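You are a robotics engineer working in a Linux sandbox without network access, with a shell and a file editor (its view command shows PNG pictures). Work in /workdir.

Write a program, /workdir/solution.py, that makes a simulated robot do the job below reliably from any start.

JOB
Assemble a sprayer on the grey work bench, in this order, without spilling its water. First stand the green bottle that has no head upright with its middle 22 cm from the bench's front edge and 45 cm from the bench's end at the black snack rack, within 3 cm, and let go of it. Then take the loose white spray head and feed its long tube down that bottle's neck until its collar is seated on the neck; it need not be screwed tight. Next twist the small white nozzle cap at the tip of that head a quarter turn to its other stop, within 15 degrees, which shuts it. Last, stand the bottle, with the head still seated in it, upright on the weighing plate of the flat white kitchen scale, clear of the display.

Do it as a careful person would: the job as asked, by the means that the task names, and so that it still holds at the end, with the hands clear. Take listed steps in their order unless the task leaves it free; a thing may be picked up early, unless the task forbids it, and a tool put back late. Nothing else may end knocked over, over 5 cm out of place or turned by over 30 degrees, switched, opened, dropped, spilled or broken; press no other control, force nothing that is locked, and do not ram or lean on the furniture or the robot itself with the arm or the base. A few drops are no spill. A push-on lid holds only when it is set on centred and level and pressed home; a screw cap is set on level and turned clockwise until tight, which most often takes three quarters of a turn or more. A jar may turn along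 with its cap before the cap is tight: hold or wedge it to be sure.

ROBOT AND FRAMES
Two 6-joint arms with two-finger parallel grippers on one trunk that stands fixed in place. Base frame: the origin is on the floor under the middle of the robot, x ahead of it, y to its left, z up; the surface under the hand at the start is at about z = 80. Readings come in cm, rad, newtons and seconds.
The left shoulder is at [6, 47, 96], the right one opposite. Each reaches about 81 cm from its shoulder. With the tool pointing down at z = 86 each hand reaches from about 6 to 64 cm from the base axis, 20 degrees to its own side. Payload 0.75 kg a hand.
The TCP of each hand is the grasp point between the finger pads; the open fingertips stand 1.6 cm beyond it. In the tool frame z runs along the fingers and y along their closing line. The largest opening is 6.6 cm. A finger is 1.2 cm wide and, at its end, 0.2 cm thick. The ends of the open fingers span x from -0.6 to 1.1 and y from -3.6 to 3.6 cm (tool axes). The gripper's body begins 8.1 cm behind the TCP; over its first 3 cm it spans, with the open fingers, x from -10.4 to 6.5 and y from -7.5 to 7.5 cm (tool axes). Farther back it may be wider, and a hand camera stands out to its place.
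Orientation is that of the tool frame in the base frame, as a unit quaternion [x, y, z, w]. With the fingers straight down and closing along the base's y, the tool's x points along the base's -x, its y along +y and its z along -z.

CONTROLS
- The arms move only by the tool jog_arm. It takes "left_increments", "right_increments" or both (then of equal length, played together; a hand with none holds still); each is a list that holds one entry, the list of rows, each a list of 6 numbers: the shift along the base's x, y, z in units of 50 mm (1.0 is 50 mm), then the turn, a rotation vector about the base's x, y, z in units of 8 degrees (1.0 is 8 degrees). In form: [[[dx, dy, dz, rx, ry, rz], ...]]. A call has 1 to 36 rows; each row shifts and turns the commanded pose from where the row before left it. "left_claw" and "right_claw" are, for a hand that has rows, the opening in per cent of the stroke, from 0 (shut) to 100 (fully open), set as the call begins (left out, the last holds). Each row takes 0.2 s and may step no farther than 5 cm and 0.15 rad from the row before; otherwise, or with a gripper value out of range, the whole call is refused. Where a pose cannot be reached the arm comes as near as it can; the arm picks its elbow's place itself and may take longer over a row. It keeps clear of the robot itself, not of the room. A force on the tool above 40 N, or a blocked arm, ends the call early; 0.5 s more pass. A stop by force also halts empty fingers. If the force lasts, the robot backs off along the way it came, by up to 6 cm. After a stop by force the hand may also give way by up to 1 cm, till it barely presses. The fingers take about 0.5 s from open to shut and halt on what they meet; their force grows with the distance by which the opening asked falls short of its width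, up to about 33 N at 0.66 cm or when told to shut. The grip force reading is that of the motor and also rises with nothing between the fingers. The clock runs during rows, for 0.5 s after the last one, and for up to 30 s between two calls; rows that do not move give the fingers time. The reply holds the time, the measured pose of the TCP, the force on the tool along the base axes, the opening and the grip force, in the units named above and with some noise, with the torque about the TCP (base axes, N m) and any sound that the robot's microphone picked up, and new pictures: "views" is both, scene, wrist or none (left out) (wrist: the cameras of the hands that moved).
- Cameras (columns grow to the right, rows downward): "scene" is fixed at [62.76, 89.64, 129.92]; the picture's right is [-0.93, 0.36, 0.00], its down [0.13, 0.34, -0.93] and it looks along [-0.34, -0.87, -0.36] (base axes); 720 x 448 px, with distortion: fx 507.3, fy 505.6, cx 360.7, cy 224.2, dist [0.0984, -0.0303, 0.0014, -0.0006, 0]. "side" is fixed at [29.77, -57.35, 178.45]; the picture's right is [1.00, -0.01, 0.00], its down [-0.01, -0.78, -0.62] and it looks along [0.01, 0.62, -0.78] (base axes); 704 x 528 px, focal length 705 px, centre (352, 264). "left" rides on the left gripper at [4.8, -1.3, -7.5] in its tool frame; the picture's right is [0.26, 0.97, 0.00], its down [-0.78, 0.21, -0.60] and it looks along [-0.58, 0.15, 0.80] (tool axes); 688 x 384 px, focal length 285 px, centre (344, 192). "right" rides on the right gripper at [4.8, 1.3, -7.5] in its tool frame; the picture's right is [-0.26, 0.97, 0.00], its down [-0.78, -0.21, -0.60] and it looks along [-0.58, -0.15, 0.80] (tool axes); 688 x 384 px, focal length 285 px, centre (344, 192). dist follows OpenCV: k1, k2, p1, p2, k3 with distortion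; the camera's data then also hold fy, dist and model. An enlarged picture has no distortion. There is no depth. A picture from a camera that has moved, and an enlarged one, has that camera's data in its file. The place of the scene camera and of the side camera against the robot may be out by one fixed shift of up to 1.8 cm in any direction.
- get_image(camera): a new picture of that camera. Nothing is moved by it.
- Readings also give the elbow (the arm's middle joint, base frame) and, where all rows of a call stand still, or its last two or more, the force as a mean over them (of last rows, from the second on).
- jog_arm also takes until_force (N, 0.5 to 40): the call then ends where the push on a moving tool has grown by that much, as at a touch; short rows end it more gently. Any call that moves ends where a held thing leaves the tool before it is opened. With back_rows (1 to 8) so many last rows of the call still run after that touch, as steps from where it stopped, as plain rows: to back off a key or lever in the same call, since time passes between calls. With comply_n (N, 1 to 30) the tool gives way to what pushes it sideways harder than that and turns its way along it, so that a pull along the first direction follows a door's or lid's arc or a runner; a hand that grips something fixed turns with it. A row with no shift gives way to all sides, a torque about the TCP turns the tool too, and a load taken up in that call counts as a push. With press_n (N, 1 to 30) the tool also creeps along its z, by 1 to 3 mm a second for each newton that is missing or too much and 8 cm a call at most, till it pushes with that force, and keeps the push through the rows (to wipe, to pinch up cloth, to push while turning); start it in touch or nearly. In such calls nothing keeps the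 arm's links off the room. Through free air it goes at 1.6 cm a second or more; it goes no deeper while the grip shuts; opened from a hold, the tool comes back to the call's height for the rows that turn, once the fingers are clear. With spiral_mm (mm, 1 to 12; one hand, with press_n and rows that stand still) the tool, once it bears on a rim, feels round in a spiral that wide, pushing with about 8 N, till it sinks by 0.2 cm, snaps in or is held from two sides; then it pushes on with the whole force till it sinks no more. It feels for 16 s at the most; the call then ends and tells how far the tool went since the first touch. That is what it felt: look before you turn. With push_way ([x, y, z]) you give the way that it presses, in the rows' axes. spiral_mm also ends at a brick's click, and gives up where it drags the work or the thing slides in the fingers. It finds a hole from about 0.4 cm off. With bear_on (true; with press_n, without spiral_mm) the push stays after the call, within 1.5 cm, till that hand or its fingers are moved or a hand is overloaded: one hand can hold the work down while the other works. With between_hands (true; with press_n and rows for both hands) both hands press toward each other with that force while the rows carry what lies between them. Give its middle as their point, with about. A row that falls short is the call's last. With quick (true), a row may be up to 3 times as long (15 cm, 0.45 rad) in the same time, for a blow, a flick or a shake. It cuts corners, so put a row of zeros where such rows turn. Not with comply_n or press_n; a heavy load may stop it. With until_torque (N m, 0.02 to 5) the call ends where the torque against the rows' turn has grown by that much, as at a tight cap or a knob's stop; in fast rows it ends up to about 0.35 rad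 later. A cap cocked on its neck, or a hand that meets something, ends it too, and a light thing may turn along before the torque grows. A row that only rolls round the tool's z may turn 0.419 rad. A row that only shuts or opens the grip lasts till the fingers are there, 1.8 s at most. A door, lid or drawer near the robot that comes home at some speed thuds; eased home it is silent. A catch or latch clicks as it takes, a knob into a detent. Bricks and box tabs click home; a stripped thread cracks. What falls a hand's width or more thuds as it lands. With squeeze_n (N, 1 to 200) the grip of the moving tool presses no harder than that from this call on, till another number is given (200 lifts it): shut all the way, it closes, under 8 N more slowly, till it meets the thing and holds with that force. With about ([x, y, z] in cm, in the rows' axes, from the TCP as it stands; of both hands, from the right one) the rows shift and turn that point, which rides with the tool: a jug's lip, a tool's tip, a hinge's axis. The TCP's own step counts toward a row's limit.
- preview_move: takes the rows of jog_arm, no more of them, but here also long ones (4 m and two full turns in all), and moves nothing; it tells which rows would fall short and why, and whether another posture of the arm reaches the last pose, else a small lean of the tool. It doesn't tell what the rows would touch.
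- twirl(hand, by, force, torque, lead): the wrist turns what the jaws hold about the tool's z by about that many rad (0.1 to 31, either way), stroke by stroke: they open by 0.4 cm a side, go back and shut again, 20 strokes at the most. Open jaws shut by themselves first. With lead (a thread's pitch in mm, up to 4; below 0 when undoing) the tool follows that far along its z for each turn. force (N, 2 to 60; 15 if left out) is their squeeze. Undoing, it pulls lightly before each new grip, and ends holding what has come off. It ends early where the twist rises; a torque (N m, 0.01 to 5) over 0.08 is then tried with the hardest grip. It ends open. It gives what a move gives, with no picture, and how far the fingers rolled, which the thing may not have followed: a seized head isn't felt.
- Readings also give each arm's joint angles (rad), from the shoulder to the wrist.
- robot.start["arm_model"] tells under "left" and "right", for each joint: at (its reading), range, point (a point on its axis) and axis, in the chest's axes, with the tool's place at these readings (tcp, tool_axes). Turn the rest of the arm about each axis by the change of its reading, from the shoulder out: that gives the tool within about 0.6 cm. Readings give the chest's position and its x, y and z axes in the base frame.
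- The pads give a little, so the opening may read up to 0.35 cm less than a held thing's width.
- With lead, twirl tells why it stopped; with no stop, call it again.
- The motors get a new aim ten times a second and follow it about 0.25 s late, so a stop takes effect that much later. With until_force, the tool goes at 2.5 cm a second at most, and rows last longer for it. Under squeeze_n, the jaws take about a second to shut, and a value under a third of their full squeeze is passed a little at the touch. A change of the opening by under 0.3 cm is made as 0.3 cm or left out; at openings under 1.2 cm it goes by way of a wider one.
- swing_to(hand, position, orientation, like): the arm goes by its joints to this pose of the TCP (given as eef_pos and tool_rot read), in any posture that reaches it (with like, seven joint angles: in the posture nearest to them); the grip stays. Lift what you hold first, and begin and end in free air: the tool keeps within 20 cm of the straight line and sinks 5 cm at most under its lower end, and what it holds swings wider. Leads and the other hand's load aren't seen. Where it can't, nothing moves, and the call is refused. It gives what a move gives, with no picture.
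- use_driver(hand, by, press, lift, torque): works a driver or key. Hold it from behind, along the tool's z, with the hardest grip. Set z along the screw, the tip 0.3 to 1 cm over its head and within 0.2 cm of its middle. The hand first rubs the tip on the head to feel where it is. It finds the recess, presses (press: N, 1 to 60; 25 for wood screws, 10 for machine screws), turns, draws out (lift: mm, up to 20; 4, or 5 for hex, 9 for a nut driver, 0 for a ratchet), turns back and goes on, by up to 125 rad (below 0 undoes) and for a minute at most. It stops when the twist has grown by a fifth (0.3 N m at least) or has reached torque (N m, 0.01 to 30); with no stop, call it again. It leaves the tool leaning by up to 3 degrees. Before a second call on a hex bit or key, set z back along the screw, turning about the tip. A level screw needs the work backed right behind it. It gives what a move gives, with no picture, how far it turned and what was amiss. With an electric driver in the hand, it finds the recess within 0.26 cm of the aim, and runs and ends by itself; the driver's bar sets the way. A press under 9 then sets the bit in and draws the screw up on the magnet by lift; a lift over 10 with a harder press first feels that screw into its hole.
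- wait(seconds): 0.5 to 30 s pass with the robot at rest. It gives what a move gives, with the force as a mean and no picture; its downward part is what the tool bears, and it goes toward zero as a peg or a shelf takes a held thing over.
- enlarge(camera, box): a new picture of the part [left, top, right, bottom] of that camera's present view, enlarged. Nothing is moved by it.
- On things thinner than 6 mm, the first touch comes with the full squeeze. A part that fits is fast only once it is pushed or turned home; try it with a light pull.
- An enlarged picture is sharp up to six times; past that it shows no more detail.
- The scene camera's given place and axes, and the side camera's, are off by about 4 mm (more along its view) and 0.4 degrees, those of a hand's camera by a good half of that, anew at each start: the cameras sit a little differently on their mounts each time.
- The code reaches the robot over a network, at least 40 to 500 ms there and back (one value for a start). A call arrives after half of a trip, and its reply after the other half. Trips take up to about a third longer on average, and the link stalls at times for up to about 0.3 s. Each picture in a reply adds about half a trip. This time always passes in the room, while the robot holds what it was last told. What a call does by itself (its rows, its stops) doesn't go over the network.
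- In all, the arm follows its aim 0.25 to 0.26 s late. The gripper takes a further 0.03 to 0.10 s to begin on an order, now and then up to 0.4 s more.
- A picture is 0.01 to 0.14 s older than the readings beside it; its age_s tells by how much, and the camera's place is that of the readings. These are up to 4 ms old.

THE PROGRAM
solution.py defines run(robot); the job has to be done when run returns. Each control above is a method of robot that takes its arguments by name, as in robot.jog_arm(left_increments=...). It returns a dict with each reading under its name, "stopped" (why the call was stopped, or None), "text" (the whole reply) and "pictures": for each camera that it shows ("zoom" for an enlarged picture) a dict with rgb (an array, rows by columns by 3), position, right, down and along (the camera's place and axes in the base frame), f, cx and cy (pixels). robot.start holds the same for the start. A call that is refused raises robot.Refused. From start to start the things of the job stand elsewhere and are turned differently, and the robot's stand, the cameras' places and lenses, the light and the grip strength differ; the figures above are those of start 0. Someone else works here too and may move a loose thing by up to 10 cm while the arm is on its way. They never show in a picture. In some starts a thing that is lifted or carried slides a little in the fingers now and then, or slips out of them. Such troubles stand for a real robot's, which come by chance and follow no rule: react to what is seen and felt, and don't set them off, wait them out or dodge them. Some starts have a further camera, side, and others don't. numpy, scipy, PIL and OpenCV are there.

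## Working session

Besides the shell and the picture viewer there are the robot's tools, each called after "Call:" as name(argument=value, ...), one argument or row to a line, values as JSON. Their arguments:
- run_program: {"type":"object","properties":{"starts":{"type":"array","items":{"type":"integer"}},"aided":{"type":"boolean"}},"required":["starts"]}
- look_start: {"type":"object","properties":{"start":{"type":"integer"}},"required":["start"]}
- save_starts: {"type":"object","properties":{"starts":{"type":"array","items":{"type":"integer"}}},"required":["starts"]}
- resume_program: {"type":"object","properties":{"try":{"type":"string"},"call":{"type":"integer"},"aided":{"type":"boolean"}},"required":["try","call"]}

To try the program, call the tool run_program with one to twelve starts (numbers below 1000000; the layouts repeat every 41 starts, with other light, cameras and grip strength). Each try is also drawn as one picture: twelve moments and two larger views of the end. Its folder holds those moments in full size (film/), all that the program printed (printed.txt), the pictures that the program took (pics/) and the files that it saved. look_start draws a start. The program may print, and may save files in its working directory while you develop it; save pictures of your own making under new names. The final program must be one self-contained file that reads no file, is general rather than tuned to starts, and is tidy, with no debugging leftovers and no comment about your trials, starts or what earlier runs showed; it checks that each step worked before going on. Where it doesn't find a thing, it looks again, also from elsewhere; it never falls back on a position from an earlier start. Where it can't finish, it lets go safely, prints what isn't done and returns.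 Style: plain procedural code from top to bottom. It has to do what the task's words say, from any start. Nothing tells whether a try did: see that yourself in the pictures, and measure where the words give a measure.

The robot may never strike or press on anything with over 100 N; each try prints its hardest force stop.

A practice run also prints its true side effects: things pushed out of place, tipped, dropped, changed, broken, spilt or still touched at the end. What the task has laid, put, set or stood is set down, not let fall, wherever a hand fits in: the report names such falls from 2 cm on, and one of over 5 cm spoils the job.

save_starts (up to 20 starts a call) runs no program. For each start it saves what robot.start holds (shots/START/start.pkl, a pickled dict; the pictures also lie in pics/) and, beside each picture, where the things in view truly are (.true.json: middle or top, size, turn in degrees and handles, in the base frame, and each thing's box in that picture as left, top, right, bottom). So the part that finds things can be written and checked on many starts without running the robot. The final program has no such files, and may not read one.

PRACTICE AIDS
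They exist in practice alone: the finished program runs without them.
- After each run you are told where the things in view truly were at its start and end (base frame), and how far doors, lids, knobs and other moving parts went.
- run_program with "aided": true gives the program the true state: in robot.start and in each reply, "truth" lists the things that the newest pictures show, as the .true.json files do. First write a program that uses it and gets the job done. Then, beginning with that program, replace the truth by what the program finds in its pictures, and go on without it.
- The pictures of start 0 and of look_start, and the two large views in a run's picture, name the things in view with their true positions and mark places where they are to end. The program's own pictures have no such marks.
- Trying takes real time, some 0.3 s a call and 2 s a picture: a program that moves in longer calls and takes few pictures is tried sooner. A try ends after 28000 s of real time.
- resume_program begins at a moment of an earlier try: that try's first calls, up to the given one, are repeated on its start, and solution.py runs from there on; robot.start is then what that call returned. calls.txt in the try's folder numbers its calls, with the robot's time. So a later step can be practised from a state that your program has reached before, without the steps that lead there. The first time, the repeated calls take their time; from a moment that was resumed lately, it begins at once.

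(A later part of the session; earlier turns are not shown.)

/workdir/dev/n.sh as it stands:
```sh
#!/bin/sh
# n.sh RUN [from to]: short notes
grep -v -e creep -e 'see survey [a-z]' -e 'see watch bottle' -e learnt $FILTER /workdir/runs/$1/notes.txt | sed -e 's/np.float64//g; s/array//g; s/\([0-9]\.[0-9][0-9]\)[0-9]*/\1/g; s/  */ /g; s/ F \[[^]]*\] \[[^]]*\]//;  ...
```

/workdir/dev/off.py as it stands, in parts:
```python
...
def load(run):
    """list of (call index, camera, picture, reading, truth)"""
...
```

Call:
run_program(
  starts=[100,101,102,103,104,105,106,107,108,109,110,111],
  aided=true,
)

```text
start 100: the program ran to its end; ended at 449 s after 202 calls; force stops 0; side effects: none; picture: runs/020_start100/film.png
truly, at the start (base frame, cm): green spray bottle middle [62.4, 13.9, 87.1], turned 44.0 degrees; strip for the arms' bases top [40.0, -24.0, 80.0], turned -90.0 degrees; hooded spray head middle [53.3, 36.1, 82.5], turned -94.0 degrees; green bottle's nozzle middle [52.8, 29.8, 89.6], turned to 90.0 degrees (shut 0.0, open 90.0); kitchen scale pan top [63.1, -17.0, 81.8], turned -90.0 degrees; trigger middle [53.0, 32.9, 87.8], turned to -0.0 degrees (shut 0.0, open 20.0)
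truly, at the end (base frame, cm): green spray bottle middle [47.8, 5.1, 87.1], turned 36.0 degrees; strip for the arms' bases top [40.0, -24.0, 80.0], turned -90.0 degrees; hooded spray head middle [47.1, 5.4, 90.7], turned -26.0 degrees; green bottle's nozzle middle [42.4, 7.7, 98.7], turned to 0.0 degrees (shut 0.0, open 90.0); kitchen scale pan top [63.1, -17.0, 81.8], turned -90.0 degrees; trigger middle [43.3, 7.3, 95.2], turned to -0.0 degrees (shut 0.0, open 20.0); kitchen scale tare button middle [52.7, -22.5, 81.9], slid to -0.0 (shut 0.0, open 0.2); kitchen scale middle [61.3, -17.0, 80.9], turned -90.0 degrees
truly, parts that move: green bottle's nozzle turns from 0 (shut) to 90 (open) degrees: 90 at the start, -0 to 90 on the way, 0 at the end; trigger turns from 0 (shut) to 20 (open) degrees: -0 at the start, -0 to -0 on the way, -0 at the end; trigger turns from 0 (shut) to 20 (open) degrees: -0 at the start, -0 to -0 on the way, -0 at the end; pink bottle's nozzle turns from 0 (shut) to 90 (open) degrees: 90 at the start, 0 to 90 on the way, 0 at the end; trigger turns from 0 (shut) to 20 (open) degrees: -0 at the start, -0 to -0 on the way, -0 at the end; clear bottle's nozzle turns from 0 (shut) to 90 (open) degrees: 90 at the start, 90 to 90 on the way, 90 at the end; trigger turns from 0 (shut) to 20 (open) degrees: -0 at the start, -0 to -0 on the way, -0 at the end; kitchen scale tare button slides from 0 (shut) to 2 (open) mm: -0 at the start, -0 to -0 on the way, -0 at the end
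Not done: stand the sprayer on the scale

start 101: the simulator could not run this start; take another

start 102: the program ran to its end; ended at 595 s after 277 calls; force stops 0; side effects: none; picture: runs/020_start102/film.png
truly, at the start (base frame, cm): green spray bottle middle [56.5, 13.5, 87.1], turned -153.0 degrees; strip for the arms' bases top [35.0, -24.0, 80.0], turned -90.0 degrees; hooded spray head middle [42.4, 34.8, 82.5], turned -94.0 degrees; green bottle's nozzle middle [42.0, 28.5, 89.6], turned to 90.0 degrees (shut 0.0, open 90.0); kitchen scale pan top [53.9, -17.0, 81.8], turned -90.0 degrees; trigger middle [42.2, 31.6, 87.8], turned to -0.0 degrees (shut 0.0, open 20.0); kitchen scale tare button middle [43.5, -22.5, 81.9], slid to -0.0 (shut 0.0, open 0.2); kitchen scale middle [52.1, -17.0, 80.9], turned -90.0 degrees
truly, at the end (base frame, cm): green spray bottle middle [45.4, 3.8, 87.1], turned -166.0 degrees; strip for the arms' bases top [35.0, -24.0, 80.0], turned -90.0 degrees; hooded spray head middle [45.3, 4.5, 90.7], turned -80.0 degrees; green bottle's nozzle middle [44.3, 9.6, 98.7], turned to 0.0 degrees (shut 0.0, open 90.0); kitchen scale pan top [53.9, -17.0, 81.8], turned -90.0 degrees; trigger middle [44.5, 8.7, 95.2], turned to -0.0 degrees (shut 0.0, open 20.0); kitchen scale middle [52.1, -17.0, 80.9], turned -90.0 degrees; kitchen scale tare button middle [43.5, -22.5, 81.9], slid to -0.0 (shut 0.0, open 0.2)
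truly, parts that move: green bottle's nozzle turns from 0 (shut) to 90 (open) degrees: 90 at the start, -0 to 90 on the way, 0 at the end; trigger turns from 0 (shut) to 20 (open) degrees: -0 at the start, -0 to -0 on the way, -0 at the end; kitchen scale tare button slides from 0 (shut) to 2 (open) mm: -0 at the start, -0 to -0 on the way, -0 at the end; trigger turns from 0 (shut) to 20 (open) degrees: -0 at the start, -0 to -0 on the way, -0 at the end; pink bottle's nozzle turns from 0 (shut) to 90 (open) degrees: 90 at the start, 0 to 90 on the way, 0 at the end; trigger turns from 0 (shut) to 20 (open) degrees: -0 at the start, -0 to -0 on the way, -0 at the end; trigger turns from 0 (shut) to 20 (open) degrees: -0 at the start, -0 to -0 on the way, -0 at the end; clear bottle's nozzle turns from 0 (shut) to 90 (open) degrees: 90 at the start, 90 to 90 on the way, 90 at the end
Not done: stand the sprayer on the scale

start 103: the program ran to its end; ended at 276 s after 129 calls; force stops 0; side effects: none; picture: runs/020_start103/film.png
truly, at the start (base frame, cm): green spray bottle middle [64.9, 13.8, 87.1], turned -120.0 degrees; strip for the arms' bases top [35.0, -19.0, 80.0], turned -90.0 degrees; hooded spray head middle [45.9, 41.3, 82.5], turned -89.0 degrees; green bottle's nozzle middle [46.1, 35.0, 89.6], turned to 90.0 degrees (shut 0.0, open 90.0); kitchen scale pan top [58.3, -12.0, 81.8], turned -90.0 degrees; trigger middle [46.0, 38.1, 87.8], turned to -0.0 degrees (shut 0.0, open 20.0); kitchen scale tare button middle [47.9, -17.5, 81.9], slid to -0.0 (shut 0.0, open 0.2); kitchen scale middle [56.5, -12.0, 80.9], turned -90.0 degrees
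truly, at the end (base frame, cm): green spray bottle middle [58.5, -12.3, 88.9], turned -134.0 degrees; strip for the arms' bases top [35.0, -19.0, 80.0], turned -90.0 degrees; hooded spray head middle [57.8, -12.0, 92.5], turned -24.0 degrees; green bottle's nozzle middle [53.0, -9.8, 100.5], turned to 0.0 degrees (shut 0.0, open 90.0); kitchen scale pan top [58.3, -12.0, 81.8], turned -90.0 degrees; trigger middle [53.9, -10.2, 97.0], turned to -0.0 degrees (shut 0.0, open 20.0); kitchen scale tare button middle [47.9, -17.5, 81.9], slid to -0.0 (shut 0.0, open 0.2); kitchen scale middle [56.5, -12.0, 80.9], turned -90.0 degrees; pink-collared spray head middle [90.0, -13.2, 97.3], turned -90.0 degrees; pink bottle's nozzle middle [90.0, -8.5, 105.2], turned to 0.0 degrees (shut 0.0, open 90.0); cleaning cloth middle [59.3, -39.3, 80.3], its own corners [[53.6, -30.8, 80.4], [51.6, -45.4, 80.4], [64.7, -47.6, 80.3], [66.6, -32.9, 80.5]], 100% lying open; trigger middle [90.0, -9.4, 102.0], turned to -0.0 degrees (shut 0.0, open 20.0); pink spray bottle middle [90.0, -14.0, 94.4], turned -90.0 degrees; red-collared spray head middle [90.0, 0.8, 97.3], turned -90.0 degrees; clear bottle's nozzle middle [90.0, 5.5, 105.2], turned to 90.0 degrees (shut 0.0, open 90.0); trigger middle [90.0, 4.6, 102.0], turned to -0.0 degrees (shut 0.0, open 20.0)
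truly, parts that move: green bottle's nozzle turns from 0 (shut) to 90 (open) degrees: 90 at the start, -0 to 90 on the way, 0 at the end; trigger turns from 0 (shut) to 20 (open) degrees: -0 at the start, -0 to -0 on the way, -0 at the end; kitchen scale tare button slides from 0 (shut) to 2 (open) mm: -0 at the start, -0 to -0 on the way, -0 at the end; pink bottle's nozzle turns from 0 (shut) to 90 (open) degrees: 90 at the start, 90 to 90 on the way, 90 at the end; clear bottle's nozzle turns from 0 (shut) to 90 (open) degrees: 90 at the start, 90 to 90 on the way, 90 at the end; trigger turns from 0 (shut) to 20 (open) degrees: -0 at the start, -0 to -0 on the way, -0 at the end; trigger turns from 0 (shut) to 20 (open) degrees: -0 at the start, -0 to -0 on the way, -0 at the end; trigger turns from 0 (shut) to 20 (open) degrees: -0 at the start, -0 to -0 on the way, -0 at the end

start 104: the program ran to its end; ended at 501 s after 211 calls; force stops 0; side effects: none; picture: runs/020_start104/film.png
truly, at the start (base frame, cm): green spray bottle middle [69.1, 15.3, 87.1], turned 39.0 degrees; strip for the arms' bases top [45.0, -19.0, 80.0], turned -90.0 degrees; hooded spray head middle [36.8, 41.8, 82.5], turned -94.0 degrees; green bottle's nozzle middle [36.3, 35.5, 89.6], turned to 90.0 degrees (shut 0.0, open 90.0); kitchen scale pan top [47.9, -12.0, 81.8], turned -90.0 degrees; trigger middle [36.5, 38.6, 87.8], turned to -0.0 degrees (shut 0.0, open 20.0)
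truly, at the end (base frame, cm): green spray bottle middle [53.1, 11.6, 87.1], turned 32.0 degrees; strip for the arms' bases top [45.0, -19.0, 80.0], turned -90.0 degrees; hooded spray head middle [52.8, 12.3, 90.7], turned -67.0 degrees; green bottle's nozzle middle [50.8, 17.1, 98.7], turned to 0.0 degrees (shut 0.0, open 90.0); kitchen scale pan top [47.9, -12.0, 81.8], turned -90.0 degrees; trigger middle [51.2, 16.2, 95.2], turned to -0.0 degrees (shut 0.0, open 20.0); kitchen scale middle [46.1, -12.0, 80.9], turned -90.0 degrees; kitchen scale tare button middle [37.5, -17.5, 81.9], slid to -0.0 (shut 0.0, open 0.2)
truly, parts that move: green bottle's nozzle turns from 0 (shut) to 90 (open) degrees: 90 at the start, -0 to 90 on the way, 0 at the end; trigger turns from 0 (shut) to 20 (open) degrees: -0 at the start, -0 to -0 on the way, -0 at the end; kitchen scale tare button slides from 0 (shut) to 2 (open) mm: -0 at the start, -0 to -0 on the way, -0 at the end; pink bottle's nozzle turns from 0 (shut) to 90 (open) degrees: 90 at the start, 90 to 90 on the way, 90 at the end; trigger turns from 0 (shut) to 20 (open) degrees: -0 at the start, -0 to -0 on the way, -0 at the end; trigger turns from 0 (shut) to 20 (open) degrees: -0 at the start, -0 to -0 on the way, -0 at the end; top black drawer unit drawer slides from 0 (shut) to 485 (open) mm: 0 at the start, 0 to 0 on the way, 0 at the end; trigger turns from 0 (shut) to 20 (open) degrees: -0 at the start, -0 to -0 on the way, -0 at the end
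Not done: stand the sprayer on the scale

start 105: the program ran to its end; ended at 393 s after 196 calls; force stops 0; side effects: none; picture: runs/020_start105/film.png
truly, at the start (base frame, cm): green spray bottle middle [69.5, 13.7, 87.1], turned 102.0 degrees; strip for the arms' bases top [35.0, -24.0, 80.0], turned -90.0 degrees; hooded spray head middle [37.5, 34.1, 82.5], turned -90.0 degrees; green bottle's nozzle middle [37.5, 27.8, 89.6], turned to 90.0 degrees (shut 0.0, open 90.0); kitchen scale pan top [49.9, -17.0, 81.8], turned -90.0 degrees; trigger middle [37.5, 30.9, 87.8], turned to -0.0 degrees (shut 0.0, open 20.0); kitchen scale tare button middle [39.5, -22.5, 81.9], slid to -0.0 (shut 0.0, open 0.2); kitchen scale middle [48.1, -17.0, 80.9], turned -90.0 degrees
truly, at the end (base frame, cm): green spray bottle middle [49.9, -16.4, 88.9], turned 84.0 degrees; strip for the arms' bases top [35.0, -24.0, 80.0], turned -90.0 degrees; hooded spray head middle [49.2, -16.1, 92.5], turned -27.0 degrees; green bottle's nozzle middle [44.5, -13.7, 100.5], turned to 0.0 degrees (shut 0.0, open 90.0); kitchen scale pan top [49.9, -17.0, 81.8], turned -90.0 degrees; trigger middle [45.4, -14.1, 97.0], turned to -0.0 degrees (shut 0.0, open 20.0); kitchen scale middle [48.1, -17.0, 80.9], turned -90.0 degrees; kitchen scale tare button middle [39.5, -22.5, 81.9], slid to -0.0 (shut 0.0, open 0.2); cleaning cloth middle [59.3, -44.3, 80.3], its own corners [[53.6, -35.8, 80.4], [51.6, -50.4, 80.4], [64.7, -52.6, 80.3], [66.6, -38.0, 80.5]], 100% lying open; pink-collared spray head middle [90.0, -18.2, 97.3], turned -90.0 degrees; pink bottle's nozzle middle [90.0, -13.5, 105.2], turned to 0.0 degrees (shut 0.0, open 90.0); trigger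 middle [90.0, -14.5, 102.0], turned to -0.0 degrees (shut 0.0, open 20.0); pink spray bottle middle [90.0, -19.0, 94.4], turned -90.0 degrees
truly, parts that move: green bottle's nozzle turns from 0 (shut) to 90 (open) degrees: 90 at the start, -0 to 90 on the way, 0 at the end; trigger turns from 0 (shut) to 20 (open) degrees: -0 at the start, -0 to -0 on the way, -0 at the end; kitchen scale tare button slides from 0 (shut) to 2 (open) mm: -0 at the start, -0 to -0 on the way, -0 at the end; pink bottle's nozzle turns from 0 (shut) to 90 (open) degrees: 90 at the start, 0 to 90 on the way, 0 at the end; trigger turns from 0 (shut) to 20 (open) degrees: -0 at the start, -0 to -0 on the way, -0 at the end; clear bottle's nozzle turns from 0 (shut) to 90 (open) degrees: 90 at the start, 90 to 90 on the way, 90 at the end; trigger turns from 0 (shut) to 20 (open) degrees: -0 at the start, -0 to -0 on the way, -0 at the end; trigger turns from 0 (shut) to 20 (open) degrees: -0 at the start, -0 to -0 on the way, -0 at the end

start 106: the program ran to its end; ended at 617 s after 288 calls; force stops 0; side effects: none; picture: runs/020_start106/film.png
truly, at the start (base frame, cm): green spray bottle middle [50.8, 5.1, 87.1], turned 100.0 degrees; strip for the arms' bases top [35.0, -29.0, 80.0], turned -90.0 degrees; hooded spray head middle [29.0, 31.6, 82.5], turned -92.0 degrees; green bottle's nozzle middle [28.7, 25.3, 89.6], turned to 90.0 degrees (shut 0.0, open 90.0); kitchen scale pan top [39.7, -22.0, 81.8], turned -90.0 degrees; trigger middle [28.8, 28.4, 87.8], turned to -0.0 degrees (shut 0.0, open 20.0); kitchen scale middle [37.9, -22.0, 80.9], turned -90.0 degrees; kitchen scale tare button middle [29.3, -27.5, 81.9], slid to -0.0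 (shut 0.0, open 0.2)
truly, at the end (base frame, cm): green spray bottle middle [43.9, -0.5, 87.1], turned 78.0 degrees; strip for the arms' bases top [35.0, -29.0, 80.0], turned -90.0 degrees; hooded spray head middle [43.9, -0.3, 91.2], turned -78.0 degrees; green bottle's nozzle middle [41.9, 7.6, 96.2], turned to 1.1 degrees (shut 0.0, open 90.0); kitchen scale pan top [39.7, -22.0, 81.8], turned -90.0 degrees; trigger middle [42.6, 5.3, 93.4], turned to -0.0 degrees (shut 0.0, open 20.0); kitchen scale middle [37.9, -22.0, 80.9], turned -90.0 degrees; kitchen scale tare button middle [29.3, -27.5, 81.9], slid to -0.0 (shut 0.0, open 0.2)
truly, parts that move: green bottle's nozzle turns from 0 (shut) to 90 (open) degrees: 90 at the start, 1.1 to 90 on the way, 1.1 at the end; trigger turns from 0 (shut) to 20 (open) degrees: -0 at the start, -0 to -0 on the way, -0 at the end; kitchen scale tare button slides from 0 (shut) to 2 (open) mm: -0 at the start, -0 to -0 on the way, -0 at the end; trigger turns from 0 (shut) to 20 (open) degrees: -0 at the start, -0 to -0 on the way, -0 at the end; trigger turns from 0 (shut) to 20 (open) degrees: -0 at the start, -0 to -0 on the way, -0 at the end; pink bottle's nozzle turns from 0 (shut) to 90 (open) degrees: 90 at the start, 0 to 90 on the way, 0 at the end; trigger turns from 0 (shut) to 20 (open) degrees: -0 at the start, -0 to -0 on the way, -0 at the end; clear bottle's nozzle turns from 0 (shut) to 90 (open) degrees: 90 at the start, 90 to 90 on the way, 90 at the end
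Not done: stand the sprayer on the scale

start 107: the program ran to its end; ended at 386 s after 174 calls; force stops 0; side effects: none; picture: runs/020_start107/film.png
truly, at the start (base frame, cm): green spray bottle middle [59.1, 9.5, 87.1], turned -172.0 degrees; strip for the arms' bases top [40.0, -24.0, 80.0], turned -90.0 degrees; hooded spray head middle [34.5, 28.6, 89.4], turned 82.0 degrees; green bottle's nozzle middle [33.7, 22.8, 81.9], turned to 90.0 degrees (shut 0.0, open 90.0); kitchen scale pan top [43.4, -17.0, 81.8], turned -90.0 degrees; trigger middle [33.8, 24.0, 85.3], turned to -0.0 degrees (shut 0.0, open 20.0); kitchen scale tare button middle [33.0, -22.5, 81.9], slid to -0.0 (shut 0.0, open 0.2); kitchen scale middle [41.6, -17.0, 80.9], turned -90.0 degrees
truly, at the end (base frame, cm): green spray bottle middle [43.1, -17.1, 88.9], turned 179.0 degrees; strip for the arms' bases top [40.0, -24.0, 80.0], turned -90.0 degrees; hooded spray head middle [43.3, -16.4, 92.5], turned -103.0 degrees; green bottle's nozzle middle [44.5, -11.3, 100.5], turned to 0.0 degrees (shut 0.0, open 90.0); kitchen scale pan top [43.4, -17.0, 81.8], turned -90.0 degrees; trigger middle [44.2, -12.3, 97.0], turned to -0.0 degrees (shut 0.0, open 20.0); kitchen scale tare button middle [33.0, -22.5, 81.9], slid to -0.0 (shut 0.0, open 0.2); kitchen scale middle [41.6, -17.0, 80.9], turned -90.0 degrees; cleaning cloth middle [64.3, -44.3, 80.3], its own corners [[58.6, -35.8, 80.4], [56.6, -50.4, 80.4], [69.7, -52.6, 80.3], [71.6, -37.9, 80.5]], 100% lying open
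truly, parts that move: green bottle's nozzle turns from 0 (shut) to 90 (open) degrees: 90 at the start, -0 to 90 on the way, 0 at the end; trigger turns from 0 (shut) to 20 (open) degrees: -0 at the start, -0 to -0 on the way, -0 at the end; kitchen scale tare button slides from 0 (shut) to 2 (open) mm: -0 at the start, -0 to -0 on the way, -0 at the end; pink bottle's nozzle turns from 0 (shut) to 90 (open) degrees: 90 at the start, 90 to 90 on the way, 90 at the end; trigger turns from 0 (shut) to 20 (open) degrees: -0 at the start, -0 to -0 on the way, -0 at the end; trigger turns from 0 (shut) to 20 (open) degrees: -0 at the start, -0 to -0 on the way, -0 at the end; trigger turns from 0 (shut) to 20 (open) degrees: -0 at the start, -0 to -0 on the way, -0 at the end; trigger turns from 0 (shut) to 20 (open) degrees: -0 at the start, -0 to -0 on the way, -0 at the end

start 108: the program ran to its end; ended at 481 s after 203 calls; force stops 0; side effects: none; picture: runs/020_start108/film.png
truly, at the start (base frame, cm): green spray bottle middle [65.1, 12.5, 87.1], turned -157.0 degrees; strip for the arms' bases top [40.0, -24.0, 80.0], turned -90.0 degrees; hooded spray head middle [45.2, 35.6, 82.5], turned -87.0 degrees; green bottle's nozzle middle [45.6, 29.3, 89.6], turned to 90.0 degrees (shut 0.0, open 90.0); kitchen scale pan top [57.6, -17.0, 81.8], turned -90.0 degrees; trigger middle [45.4, 32.4, 87.8], turned to -0.0 degrees (shut 0.0, open 20.0)
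truly, at the end (base frame, cm): green spray bottle middle [48.9, 4.8, 87.1], turned -170.0 degrees; strip for the arms' bases top [40.0, -24.0, 80.0], turned -90.0 degrees; hooded spray head middle [48.7, 5.5, 90.7], turned -74.0 degrees; green bottle's nozzle middle [47.3, 10.6, 98.7], turned to 0.0 degrees (shut 0.0, open 90.0); kitchen scale pan top [57.6, -17.0, 81.8], turned -90.0 degrees; trigger middle [47.5, 9.6, 95.2], turned to -0.0 degrees (shut 0.0, open 20.0); kitchen scale middle [55.8, -17.0, 80.9], turned -90.0 degrees; kitchen scale tare button middle [47.2, -22.5, 81.9], slid to -0.0 (shut 0.0, open 0.2)
truly, parts that move: green bottle's nozzle turns from 0 (shut) to 90 (open) degrees: 90 at the start, -0 to 90 on the way, 0 at the end; trigger turns from 0 (shut) to 20 (open) degrees: -0 at the start, -0 to -0 on the way, -0 at the end; kitchen scale tare button slides from 0 (shut) to 2 (open) mm: -0 at the start, -0 to -0 on the way, -0 at the end; trigger turns from 0 (shut) to 20 (open) degrees: -0 at the start, -0 to -0 on the way, -0 at the end; pink bottle's nozzle turns from 0 (shut) to 90 (open) degrees: 90 at the start, 90 to 90 on the way, 90 at the end; trigger turns from 0 (shut) to 20 (open) degrees: -0 at the start, -0 to -0 on the way, -0 at the end; trigger turns from 0 (shut) to 20 (open) degrees: -0 at the start, -0 to -0 on the way, -0 at the end
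Not done: stand the sprayer on the scale

start 109: the program ran to its end; ended at 304 s after 136 calls; force stops 0; side effects: none; picture: runs/020_start109/film.png
truly, at the start (base frame, cm): green spray bottle middle [65.5, 16.0, 87.1], turned 6.0 degrees; strip for the arms' bases top [35.0, -19.0, 80.0], turned -90.0 degrees; hooded spray head middle [48.5, 40.9, 82.5], turned -91.0 degrees; green bottle's nozzle middle [48.4, 34.6, 89.6], turned to 90.0 degrees (shut 0.0, open 90.0); kitchen scale pan top [59.3, -12.0, 81.8], turned -90.0 degrees; trigger middle [48.4, 37.7, 87.8], turned to -0.0 degrees (shut 0.0, open 20.0); sponge middle [57.0, -56.0, 81.6]
truly, at the end (base frame, cm): green spray bottle middle [59.4, -12.6, 88.9], turned -7.0 degrees; strip for the arms' bases top [35.0, -19.0, 80.0], turned -90.0 degrees; hooded spray head middle [59.1, -11.9, 92.5], turned -71.0 degrees; green bottle's nozzle middle [57.4, -6.9, 100.5], turned to 0.0 degrees (shut 0.0, open 90.0); kitchen scale pan top [59.3, -12.0, 81.8], turned -90.0 degrees; trigger middle [57.8, -7.8, 97.0], turned to -0.0 degrees (shut 0.0, open 20.0); kitchen scale tare button middle [48.9, -17.5, 81.9], slid to -0.0 (shut 0.0, open 0.2); kitchen scale middle [57.5, -12.0, 80.9], turned -90.0 degrees; pink-collared spray head middle [90.0, -13.2, 97.3], turned -90.0 degrees; pink bottle's nozzle middle [90.0, -8.5, 105.2], turned to 0.0 degrees (shut 0.0, open 90.0); trigger middle [90.0, -9.4, 102.0], turned to -0.0 degrees (shut 0.0, open 20.0); cleaning cloth middle [59.3, -39.3, 80.3], its own corners [[53.6, -30.8, 80.4], [51.6, -45.4, 80.4], [64.7, -47.6, 80.3], [66.6, -32.9, 80.5]], 100% lying open; pink spray bottle middle [90.0, -14.0, 94.4],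 turned -90.0 degrees; red-collared spray head middle [90.0, 0.8, 97.3], turned -90.0 degrees; clear bottle's nozzle middle [90.0, 5.5, 105.2], turned to 90.0 degrees (shut 0.0, open 90.0); trigger middle [90.0, 4.6, 102.0], turned to -0.0 degrees (shut 0.0, open 20.0)
truly, parts that move: green bottle's nozzle turns from 0 (shut) to 90 (open) degrees: 90 at the start, -0 to 90 on the way, 0 at the end; trigger turns from 0 (shut) to 20 (open) degrees: -0 at the start, -0 to -0 on the way, -0 at the end; trigger turns from 0 (shut) to 20 (open) degrees: -0 at the start, -0 to -0 on the way, -0 at the end; pink bottle's nozzle turns from 0 (shut) to 90 (open) degrees: 90 at the start, 0 to 90 on the way, 0 at the end; trigger turns from 0 (shut) to 20 (open) degrees: -0 at the start, -0 to -0 on the way, -0 at the end; clear bottle's nozzle turns from 0 (shut) to 90 (open) degrees: 90 at the start, 90 to 90 on the way, 90 at the end; trigger turns from 0 (shut) to 20 (open) degrees: -0 at the start, -0 to -0 on the way, -0 at the end; kitchen scale tare button slides from 0 (shut) to 2 (open) mm: -0 at the start, -0 to -0 on the way, -0 at the end

start 110: the program ran to its end; ended at 312 s after 124 calls; force stops 0; side effects: none; picture: runs/020_start110/film.png
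truly, at the start (base frame, cm): green spray bottle middle [67.9, 19.9, 87.1], turned 42.0 degrees; strip for the arms' bases top [35.0, -19.0, 80.0], turned -90.0 degrees; hooded spray head middle [51.9, 38.5, 82.5], turned -89.0 degrees; green bottle's nozzle middle [51.9, 32.2, 89.6], turned to 90.0 degrees (shut 0.0, open 90.0); kitchen scale pan top [64.3, -12.0, 81.8], turned -90.0 degrees; trigger middle [51.9, 35.3, 87.8], turned to -0.0 degrees (shut 0.0, open 20.0); kitchen scale tare button middle [53.9, -17.5, 81.9], slid to -0.0 (shut 0.0, open 0.2)
truly, at the end (base frame, cm): green spray bottle middle [64.3, -13.5, 88.9], turned -12.0 degrees; strip for the arms' bases top [35.0, -19.0, 80.0], turned -90.0 degrees; hooded spray head middle [63.9, -12.9, 92.5], turned -59.0 degrees; green bottle's nozzle middle [61.2, -8.4, 100.5], turned to 0.0 degrees (shut 0.0, open 90.0); kitchen scale pan top [64.3, -12.0, 81.8], turned -90.0 degrees; trigger middle [61.7, -9.2, 97.0], turned to -0.0 degrees (shut 0.0, open 20.0); pink-collared spray head middle [90.0, -13.2, 97.3], turned -90.0 degrees; pink bottle's nozzle middle [90.0, -8.5, 105.2], turned to 0.0 degrees (shut 0.0, open 90.0); trigger middle [90.0, -9.5, 102.0], turned to -0.0 degrees (shut 0.0, open 20.0); kitchen scale tare button middle [53.9, -17.5, 81.9], slid to -0.0 (shut 0.0, open 0.2); kitchen scale middle [62.5, -12.0, 80.9], turned -90.0 degrees; pink spray bottle middle [90.0, -14.0, 94.4], turned -90.0 degrees; red-collared spray head middle [90.0, 0.8, 97.3], turned -90.0 degrees; cleaning cloth middle [59.3, -39.3, 80.3], its own corners [[53.6, -30.8, 80.4], [51.6, -45.4, 80.4], [64.7, -47.6, 80.3], [66.6, -33.0, 80.5]], 100% lying open; clear bottle's nozzle middle [90.0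, 5.5, 105.2], turned to 90.0 degrees (shut 0.0, open 90.0); trigger middle [90.0, 4.5, 102.0], turned to -0.0 degrees (shut 0.0, open 20.0)
truly, parts that move: green bottle's nozzle turns from 0 (shut) to 90 (open) degrees: 90 at the start, -0 to 90 on the way, 0 at the end; trigger turns from 0 (shut) to 20 (open) degrees: -0 at the start, -0 to -0 on the way, -0 at the end; kitchen scale tare button slides from 0 (shut) to 2 (open) mm: -0 at the start, -0 to -0 on the way, -0 at the end; pink bottle's nozzle turns from 0 (shut) to 90 (open) degrees: 90 at the start, 90 to 90 on the way, 90 at the end; trigger turns from 0 (shut) to 20 (open) degrees: -0 at the start, -0 to -0 on the way, -0 at the end; trigger turns from 0 (shut) to 20 (open) degrees: -0 at the start, -0 to -0 on the way, -0 at the end; clear bottle's nozzle turns from 0 (shut) to 90 (open) degrees: 90 at the start, 90 to 90 on the way, 90 at the end; trigger turns from 0 (shut) to 20 (open) degrees: -0 at the start, -0 to -0 on the way, -0 at the end

start 111: the program ran to its end; ended at 887 s after 425 calls; force stops 0; side effects: none; picture: runs/020_start111/film.png
truly, at the start (base frame, cm): green spray bottle middle [52.9, 13.8, 87.1], turned -120.0 degrees; strip for the arms' bases top [35.0, -24.0, 80.0], turned -90.0 degrees; hooded spray head middle [26.1, 35.0, 82.5], turned -91.0 degrees; green bottle's nozzle middle [25.9, 28.7, 89.6], turned to 90.0 degrees (shut 0.0, open 90.0); kitchen scale pan top [37.1, -17.0, 81.8], turned -90.0 degrees; trigger middle [26.0, 31.8, 87.8], turned to -0.0 degrees (shut 0.0, open 20.0); kitchen scale tare button middle [26.7, -22.5, 81.9], slid to -0.0 (shut 0.0, open 0.2)
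truly, at the end (base frame, cm): green spray bottle middle [43.8, 4.6, 87.1], turned -132.0 degrees; strip for the arms' bases top [35.0, -24.0, 80.0], turned -90.0 degrees; hooded spray head middle [43.5, 5.2, 90.7], turned -62.0 degrees; green bottle's nozzle middle [41.0, 9.8, 98.7], turned to 0.0 degrees (shut 0.0, open 90.0); kitchen scale pan top [37.1, -17.0, 81.8], turned -90.0 degrees; trigger middle [41.5, 9.0, 95.2], turned to -0.0 degrees (shut 0.0, open 20.0); kitchen scale middle [35.3, -17.0, 80.9], turned -90.0 degrees; kitchen scale tare button middle [26.7, -22.5, 81.9], slid to -0.0 (shut 0.0, open 0.2)
truly, parts that move: green bottle's nozzle turns from 0 (shut) to 90 (open) degrees: 90 at the start, -0 to 90 on the way, 0 at the end; trigger turns from 0 (shut) to 20 (open) degrees: -0 at the start, -0 to -0 on the way, -0 at the end; kitchen scale tare button slides from 0 (shut) to 2 (open) mm: -0 at the start, -0 to -0 on the way, -0 at the end; trigger turns from 0 (shut) to 20 (open) degrees: -0 at the start, -0 to -0 on the way, -0 at the end; trigger turns from 0 (shut) to 20 (open) degrees: -0 at the start, -0 to -0 on the way, -0 at the end; trigger turns from 0 (shut) to 20 (open) degrees: -0 at the start, -0 to -0 on the way, -0 at the end; trigger turns from 0 (shut) to 20 (open) degrees: -0 at the start, -0 to -0 on the way, -0 at the end; trigger turns from 0 (shut) to 20 (open) degrees: -0 at the start, -0 to -0 on the way, -0 at the end
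Not done: stand the sprayer on the scale
```

```bash
cd /workdir; for s in 100 102 104 108 111 103; do echo == $s; W=165 FILTER="-e close.in -e see.survey -e see.plate -e plan.carry -e check.down -e way -e check.final" dev/n.sh 020_start$s | awk '/nozzle left/{f=1} f' | sed 's/fit-true.*//; s/ eye.*//' | head -9; done
```

```text
== 100
[90 t=192] check nozzle left w 3.04 3.20 TRUE bottle [48.3 6.2 80. ] tilt 1 nozzle 0.00
[112 t=248] check collar w 6.59 3.12 TRUE bottle [48.3 6.1 80. ] tilt 1 rel [-0.07 0.02 0.01] 
[114 t=251] check lifted w 6.59 3.12 TRUE bottle [48.4 6.2 83.6] tilt 2 rel [-0.2 0.06 0.07] 
[115 t=251] see in grip: sprayer 0.56/113 [-0.6 -0.4 -0.1 -0.3 0.5 -0.6]
[115 t=251] grip [0. 0.03 0.05 0.04] [-0.12 0.42 0.02] [ 0. 0.2 0. 1.3 0.4 -0.3]
[135 t=304] check collar w 6.59 3.12 TRUE bottle [48.1 6. 80.1] tilt 1 rel [-0.04 0.09 -0.09] 
[137 t=308] check lifted w 6.59 3.12 TRUE bottle [48.1 6. 83.6] tilt 2 rel [-0.12 0.02 -0.03] 
[138 t=308] see in grip: sprayer 0.57/116 [ 0.3 -1. -0. 0.2 0.5 -1.6]
[138 t=308] grip [0. 0.03 0.05 0.05] [-0.28 0.4 0.04] [-0. 0.3 0. 1.2 0. -0.4]
== 102
[164 t=306] check nozzle left w 3.00 2.96 TRUE bottle [44.3 5.3 80. ] tilt 1 nozzle 0.00
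[186 t=370] check collar w 6.61 2.89 TRUE bottle [44.4 5.3 80. ] tilt 0 rel [-0.12 -0.03 0. ] 
[189 t=375] check lifted w 6.61 2.89 TRUE bottle [44.6 5.1 83.5] tilt 2 rel [-0.15 0.12 -0.03] 
[190 t=375] see in grip: sprayer 0.56/66 [-0.2 0.2 -0.1 0.7 0.5 -0.8]
[190 t=375] grip [0. 0.03 0.04 0.06] [-0. 0.21 -0.07] [ 0. 0.1 0. 1. -0.4 0.9]
[212 t=436] check collar w 6.61 2.93 TRUE bottle [44.6 5. 80.1] tilt 1 rel [-0.02 0.09 -0.1 ] 
[216 t=443] check lifted w 6.61 2.93 TRUE bottle [44.7 4.8 83.4] tilt 2 rel [-0.29 0.15 -0.03] 
[217 t=443] see in grip: sprayer 0.63/88 [ 0. 0.1 0.1 0.1 0.8 -1. ]
[217 t=443] grip [0. 0.03 0.04 0.05] [-0.08 0.19 0.13] [-0.1 0.2 0.1 0.7 -0.2 -0. ]
== 104
[104 t=213] check nozzle left w 3.03 3.12 TRUE bottle [53.9 11.4 80.1] tilt 1 nozzle 0.00
[126 t=278] check collar w 6.60 3.12 TRUE bottle [54.1 11.5 80. ] tilt 1 rel [-0.08 0.01 0.06] 
[129 t=284] check lifted w 6.60 3.12 TRUE bottle [54.1 11.5 83.7] tilt 1 rel [-0.16 0.06 0.01] 
[130 t=284] see in grip: sprayer 0.58/117 [ 0.5 -0.9 -0. 0.2 -0.4 -0.7]
[130 t=284] grip [0. 0.1 0.11 0.07] [-0.08 0.24 0.1 ] [ 0. 0.1 0.1 0.3 -0. -1. ]
[150 t=341] check collar w 6.60 3.12 TRUE bottle [54. 11.5 80.1] tilt 1 rel [-0.04 0.03 -0.04] 
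[153 t=346] check lifted w 6.60 3.12 TRUE bottle [53.8 11.7 83.7] tilt 1 rel [-0.14 0.03 0.06] 
[154 t=346] see in grip: sprayer 0.58/110 [ 1.9 -2. -0.1 -0. -0.7 -1.8]
[154 t=346] grip [0. 0.1 0.11 0.09] [-0.18 0.22 0.1 ] [-0. 0.2 0.2 -0.2 -0.6 -1.7]
== 108
[94 t=199] check nozzle left w 2.99 3.06 TRUE bottle [49. 5.6 80.1] tilt 1 nozzle 0.00
[116 t=262] check collar w 6.60 2.99 TRUE bottle [49. 5.5 80. ] tilt 1 rel [-0.1 -0.05 0.06] 
[118 t=266] check lifted w 6.60 2.99 TRUE bottle [49.3 5.5 83.9] tilt 2 rel [-0.24 0.1 -0.04] 
[119 t=266] see in grip: sprayer 0.58/79 [ 0. 0.1 -0.1 -0.2 0.6 -0.8]
[119 t=266] grip [0. 0.05 0.06 0.08] [-0.1 0.28 -0.12] [0.1 0.3 0. 1. 0. 0.2]
[139 t=324] check collar w 6.60 3.03 TRUE bottle [49.1 5.4 80.1] tilt 1 rel [-0.16 0.02 -0.1 ] 
[145 t=333] check lifted w 6.60 3.03 TRUE bottle [49.2 5.2 83.5] tilt 3 rel [-0.36 0.11 -0.03] 
[146 t=333] see in grip: sprayer 0.59/84 [ 0. 0.3 -0. 0.2 -0.1 -0.4]
[146 t=333] grip [0. 0.04 0.05 0.08] [-0.17 0.28 -0.01] [-0.1 0.2 0.1 1.1 -0.5 -0.5]
== 111
[316 t=598] check nozzle left w 3.04 2.91 TRUE bottle [43.2 4.8 80. ] tilt 1 nozzle 0.00
[338 t=662] check collar w 6.60 2.91 TRUE bottle [43.1 4.8 80. ] tilt 1 rel [0.18 0.09 0. ] 
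[341 t=668] check lifted w 6.60 2.91 TRUE bottle [43.2 4.6 83.5] tilt 2 rel [ 0.02 0.19 -0.03] 
[342 t=668] see in grip: sprayer 0.47/76 [-0.2 0.5 -0.1 0.8 -0.7 0.6]
[342 t=668] grip [0. 0.02 0.08 0.11] [-0.22 -0.21 0.02] [ 0. -0.3 0.1 0.5 -0.5 0.1]
[362 t=725] check collar w 6.60 2.91 TRUE bottle [43.2 4.6 80. ] tilt 1 rel [0.14 0.02 0. ] 
[364 t=728] check lifted w 6.60 2.91 TRUE bottle [43.3 4.5 83.6] tilt 1 rel [-0.03 0.08 -0.04] 
[365 t=728] see in grip: sprayer 0.47/76 [-0.4 0.4 0. 0.2 -0.7 1.4]
[365 t=728] grip [0. 0.03 0.1 0.11] [-0.24 -0.21 -0.02] [-0. -0.2 0. 0.1 -0.1 0.2]
== 103
[89 t=190] check nozzle left w 3.00 3.04 TRUE bottle [44.2 10.6 80. ] tilt 1 nozzle 0.00
[114 t=246] check collar w 6.57 3.08 TRUE bottle [44.2 10.6 80.1] tilt 0 rel [ 0.01 0.04 -0.1 ] 
[116 t=250] check lifted w 6.57 3.08 TRUE bottle [44.3 10.6 83.8] tilt 0 rel [-0.04 0.02 -0.04] 
[117 t=250] see in grip: sprayer 0.46/95 [ 0.4 -0.3 -0. 0. -0. 0.3]
[117 t=250] grip [0.25 0.07 0.07 0.04] [-0.09 -0.21 -0.04] [ 0. -0.2 0. 0.5 -0.1 0.3]
[118 t=255] check lifted w 6.57 3.08 TRUE bottle [ 58.3 -12.1 83.8] tilt 0 rel [-0.01 -0.01 -0.04] 
[119 t=255] see in grip: sprayer 0.49/95 [ 0.5 -0.4 -0.2 -0.2 -0.3 0.4]
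[119 t=255] grip [0.31 0.05 0.05 0.03] [-0.09 -0.21 -0.05] [ 0. -0. -0. -0. -0. -0.4]
```

```bash
cd /workdir && python3 - <<'EOF'
import pickle
for s in (100,102,105,106,109,110):
    L=pickle.load(open(f'runs/020_start{s}/log.pkl','rb'))
    seen=[(i,t['now']) for i,(n,k,r) in enumerate(L) for t in r.get('truth',[]) if t['name']=="pink bottle's nozzle"]
    far=max(r[h+'_eef_pos'][0] for n,k,r in L for h in ('left','right') if h+'_eef_pos' in r)
    print(s,'pink nozzle first/last seen',seen[:1],seen[-1:],'values',sorted({round(v) for _,v in seen}),'farthest TCP x',far)
EOF
```

```text
100 pink nozzle first/last seen [(8, 90.0)] [(64, 0.0)] values [0, 90] farthest TCP x 61.78
102 pink nozzle first/last seen [(8, 90.0)] [(260, 0.0)] values [0, 90] farthest TCP x 56.1
105 pink nozzle first/last seen [(8, 90.0)] [(195, 0.0)] values [0, 90] farthest TCP x 70.26
106 pink nozzle first/last seen [(11, 90.0)] [(83, 0.0)] values [0, 90] farthest TCP x 51.43
109 pink nozzle first/last seen [(8, 90.0)] [(136, 0.0)] values [0, 90] farthest TCP x 65.86
110 pink nozzle first/last seen [(8, 90.0)] [(123, 0.0)] values [0, 90] farthest TCP x 67.38
```

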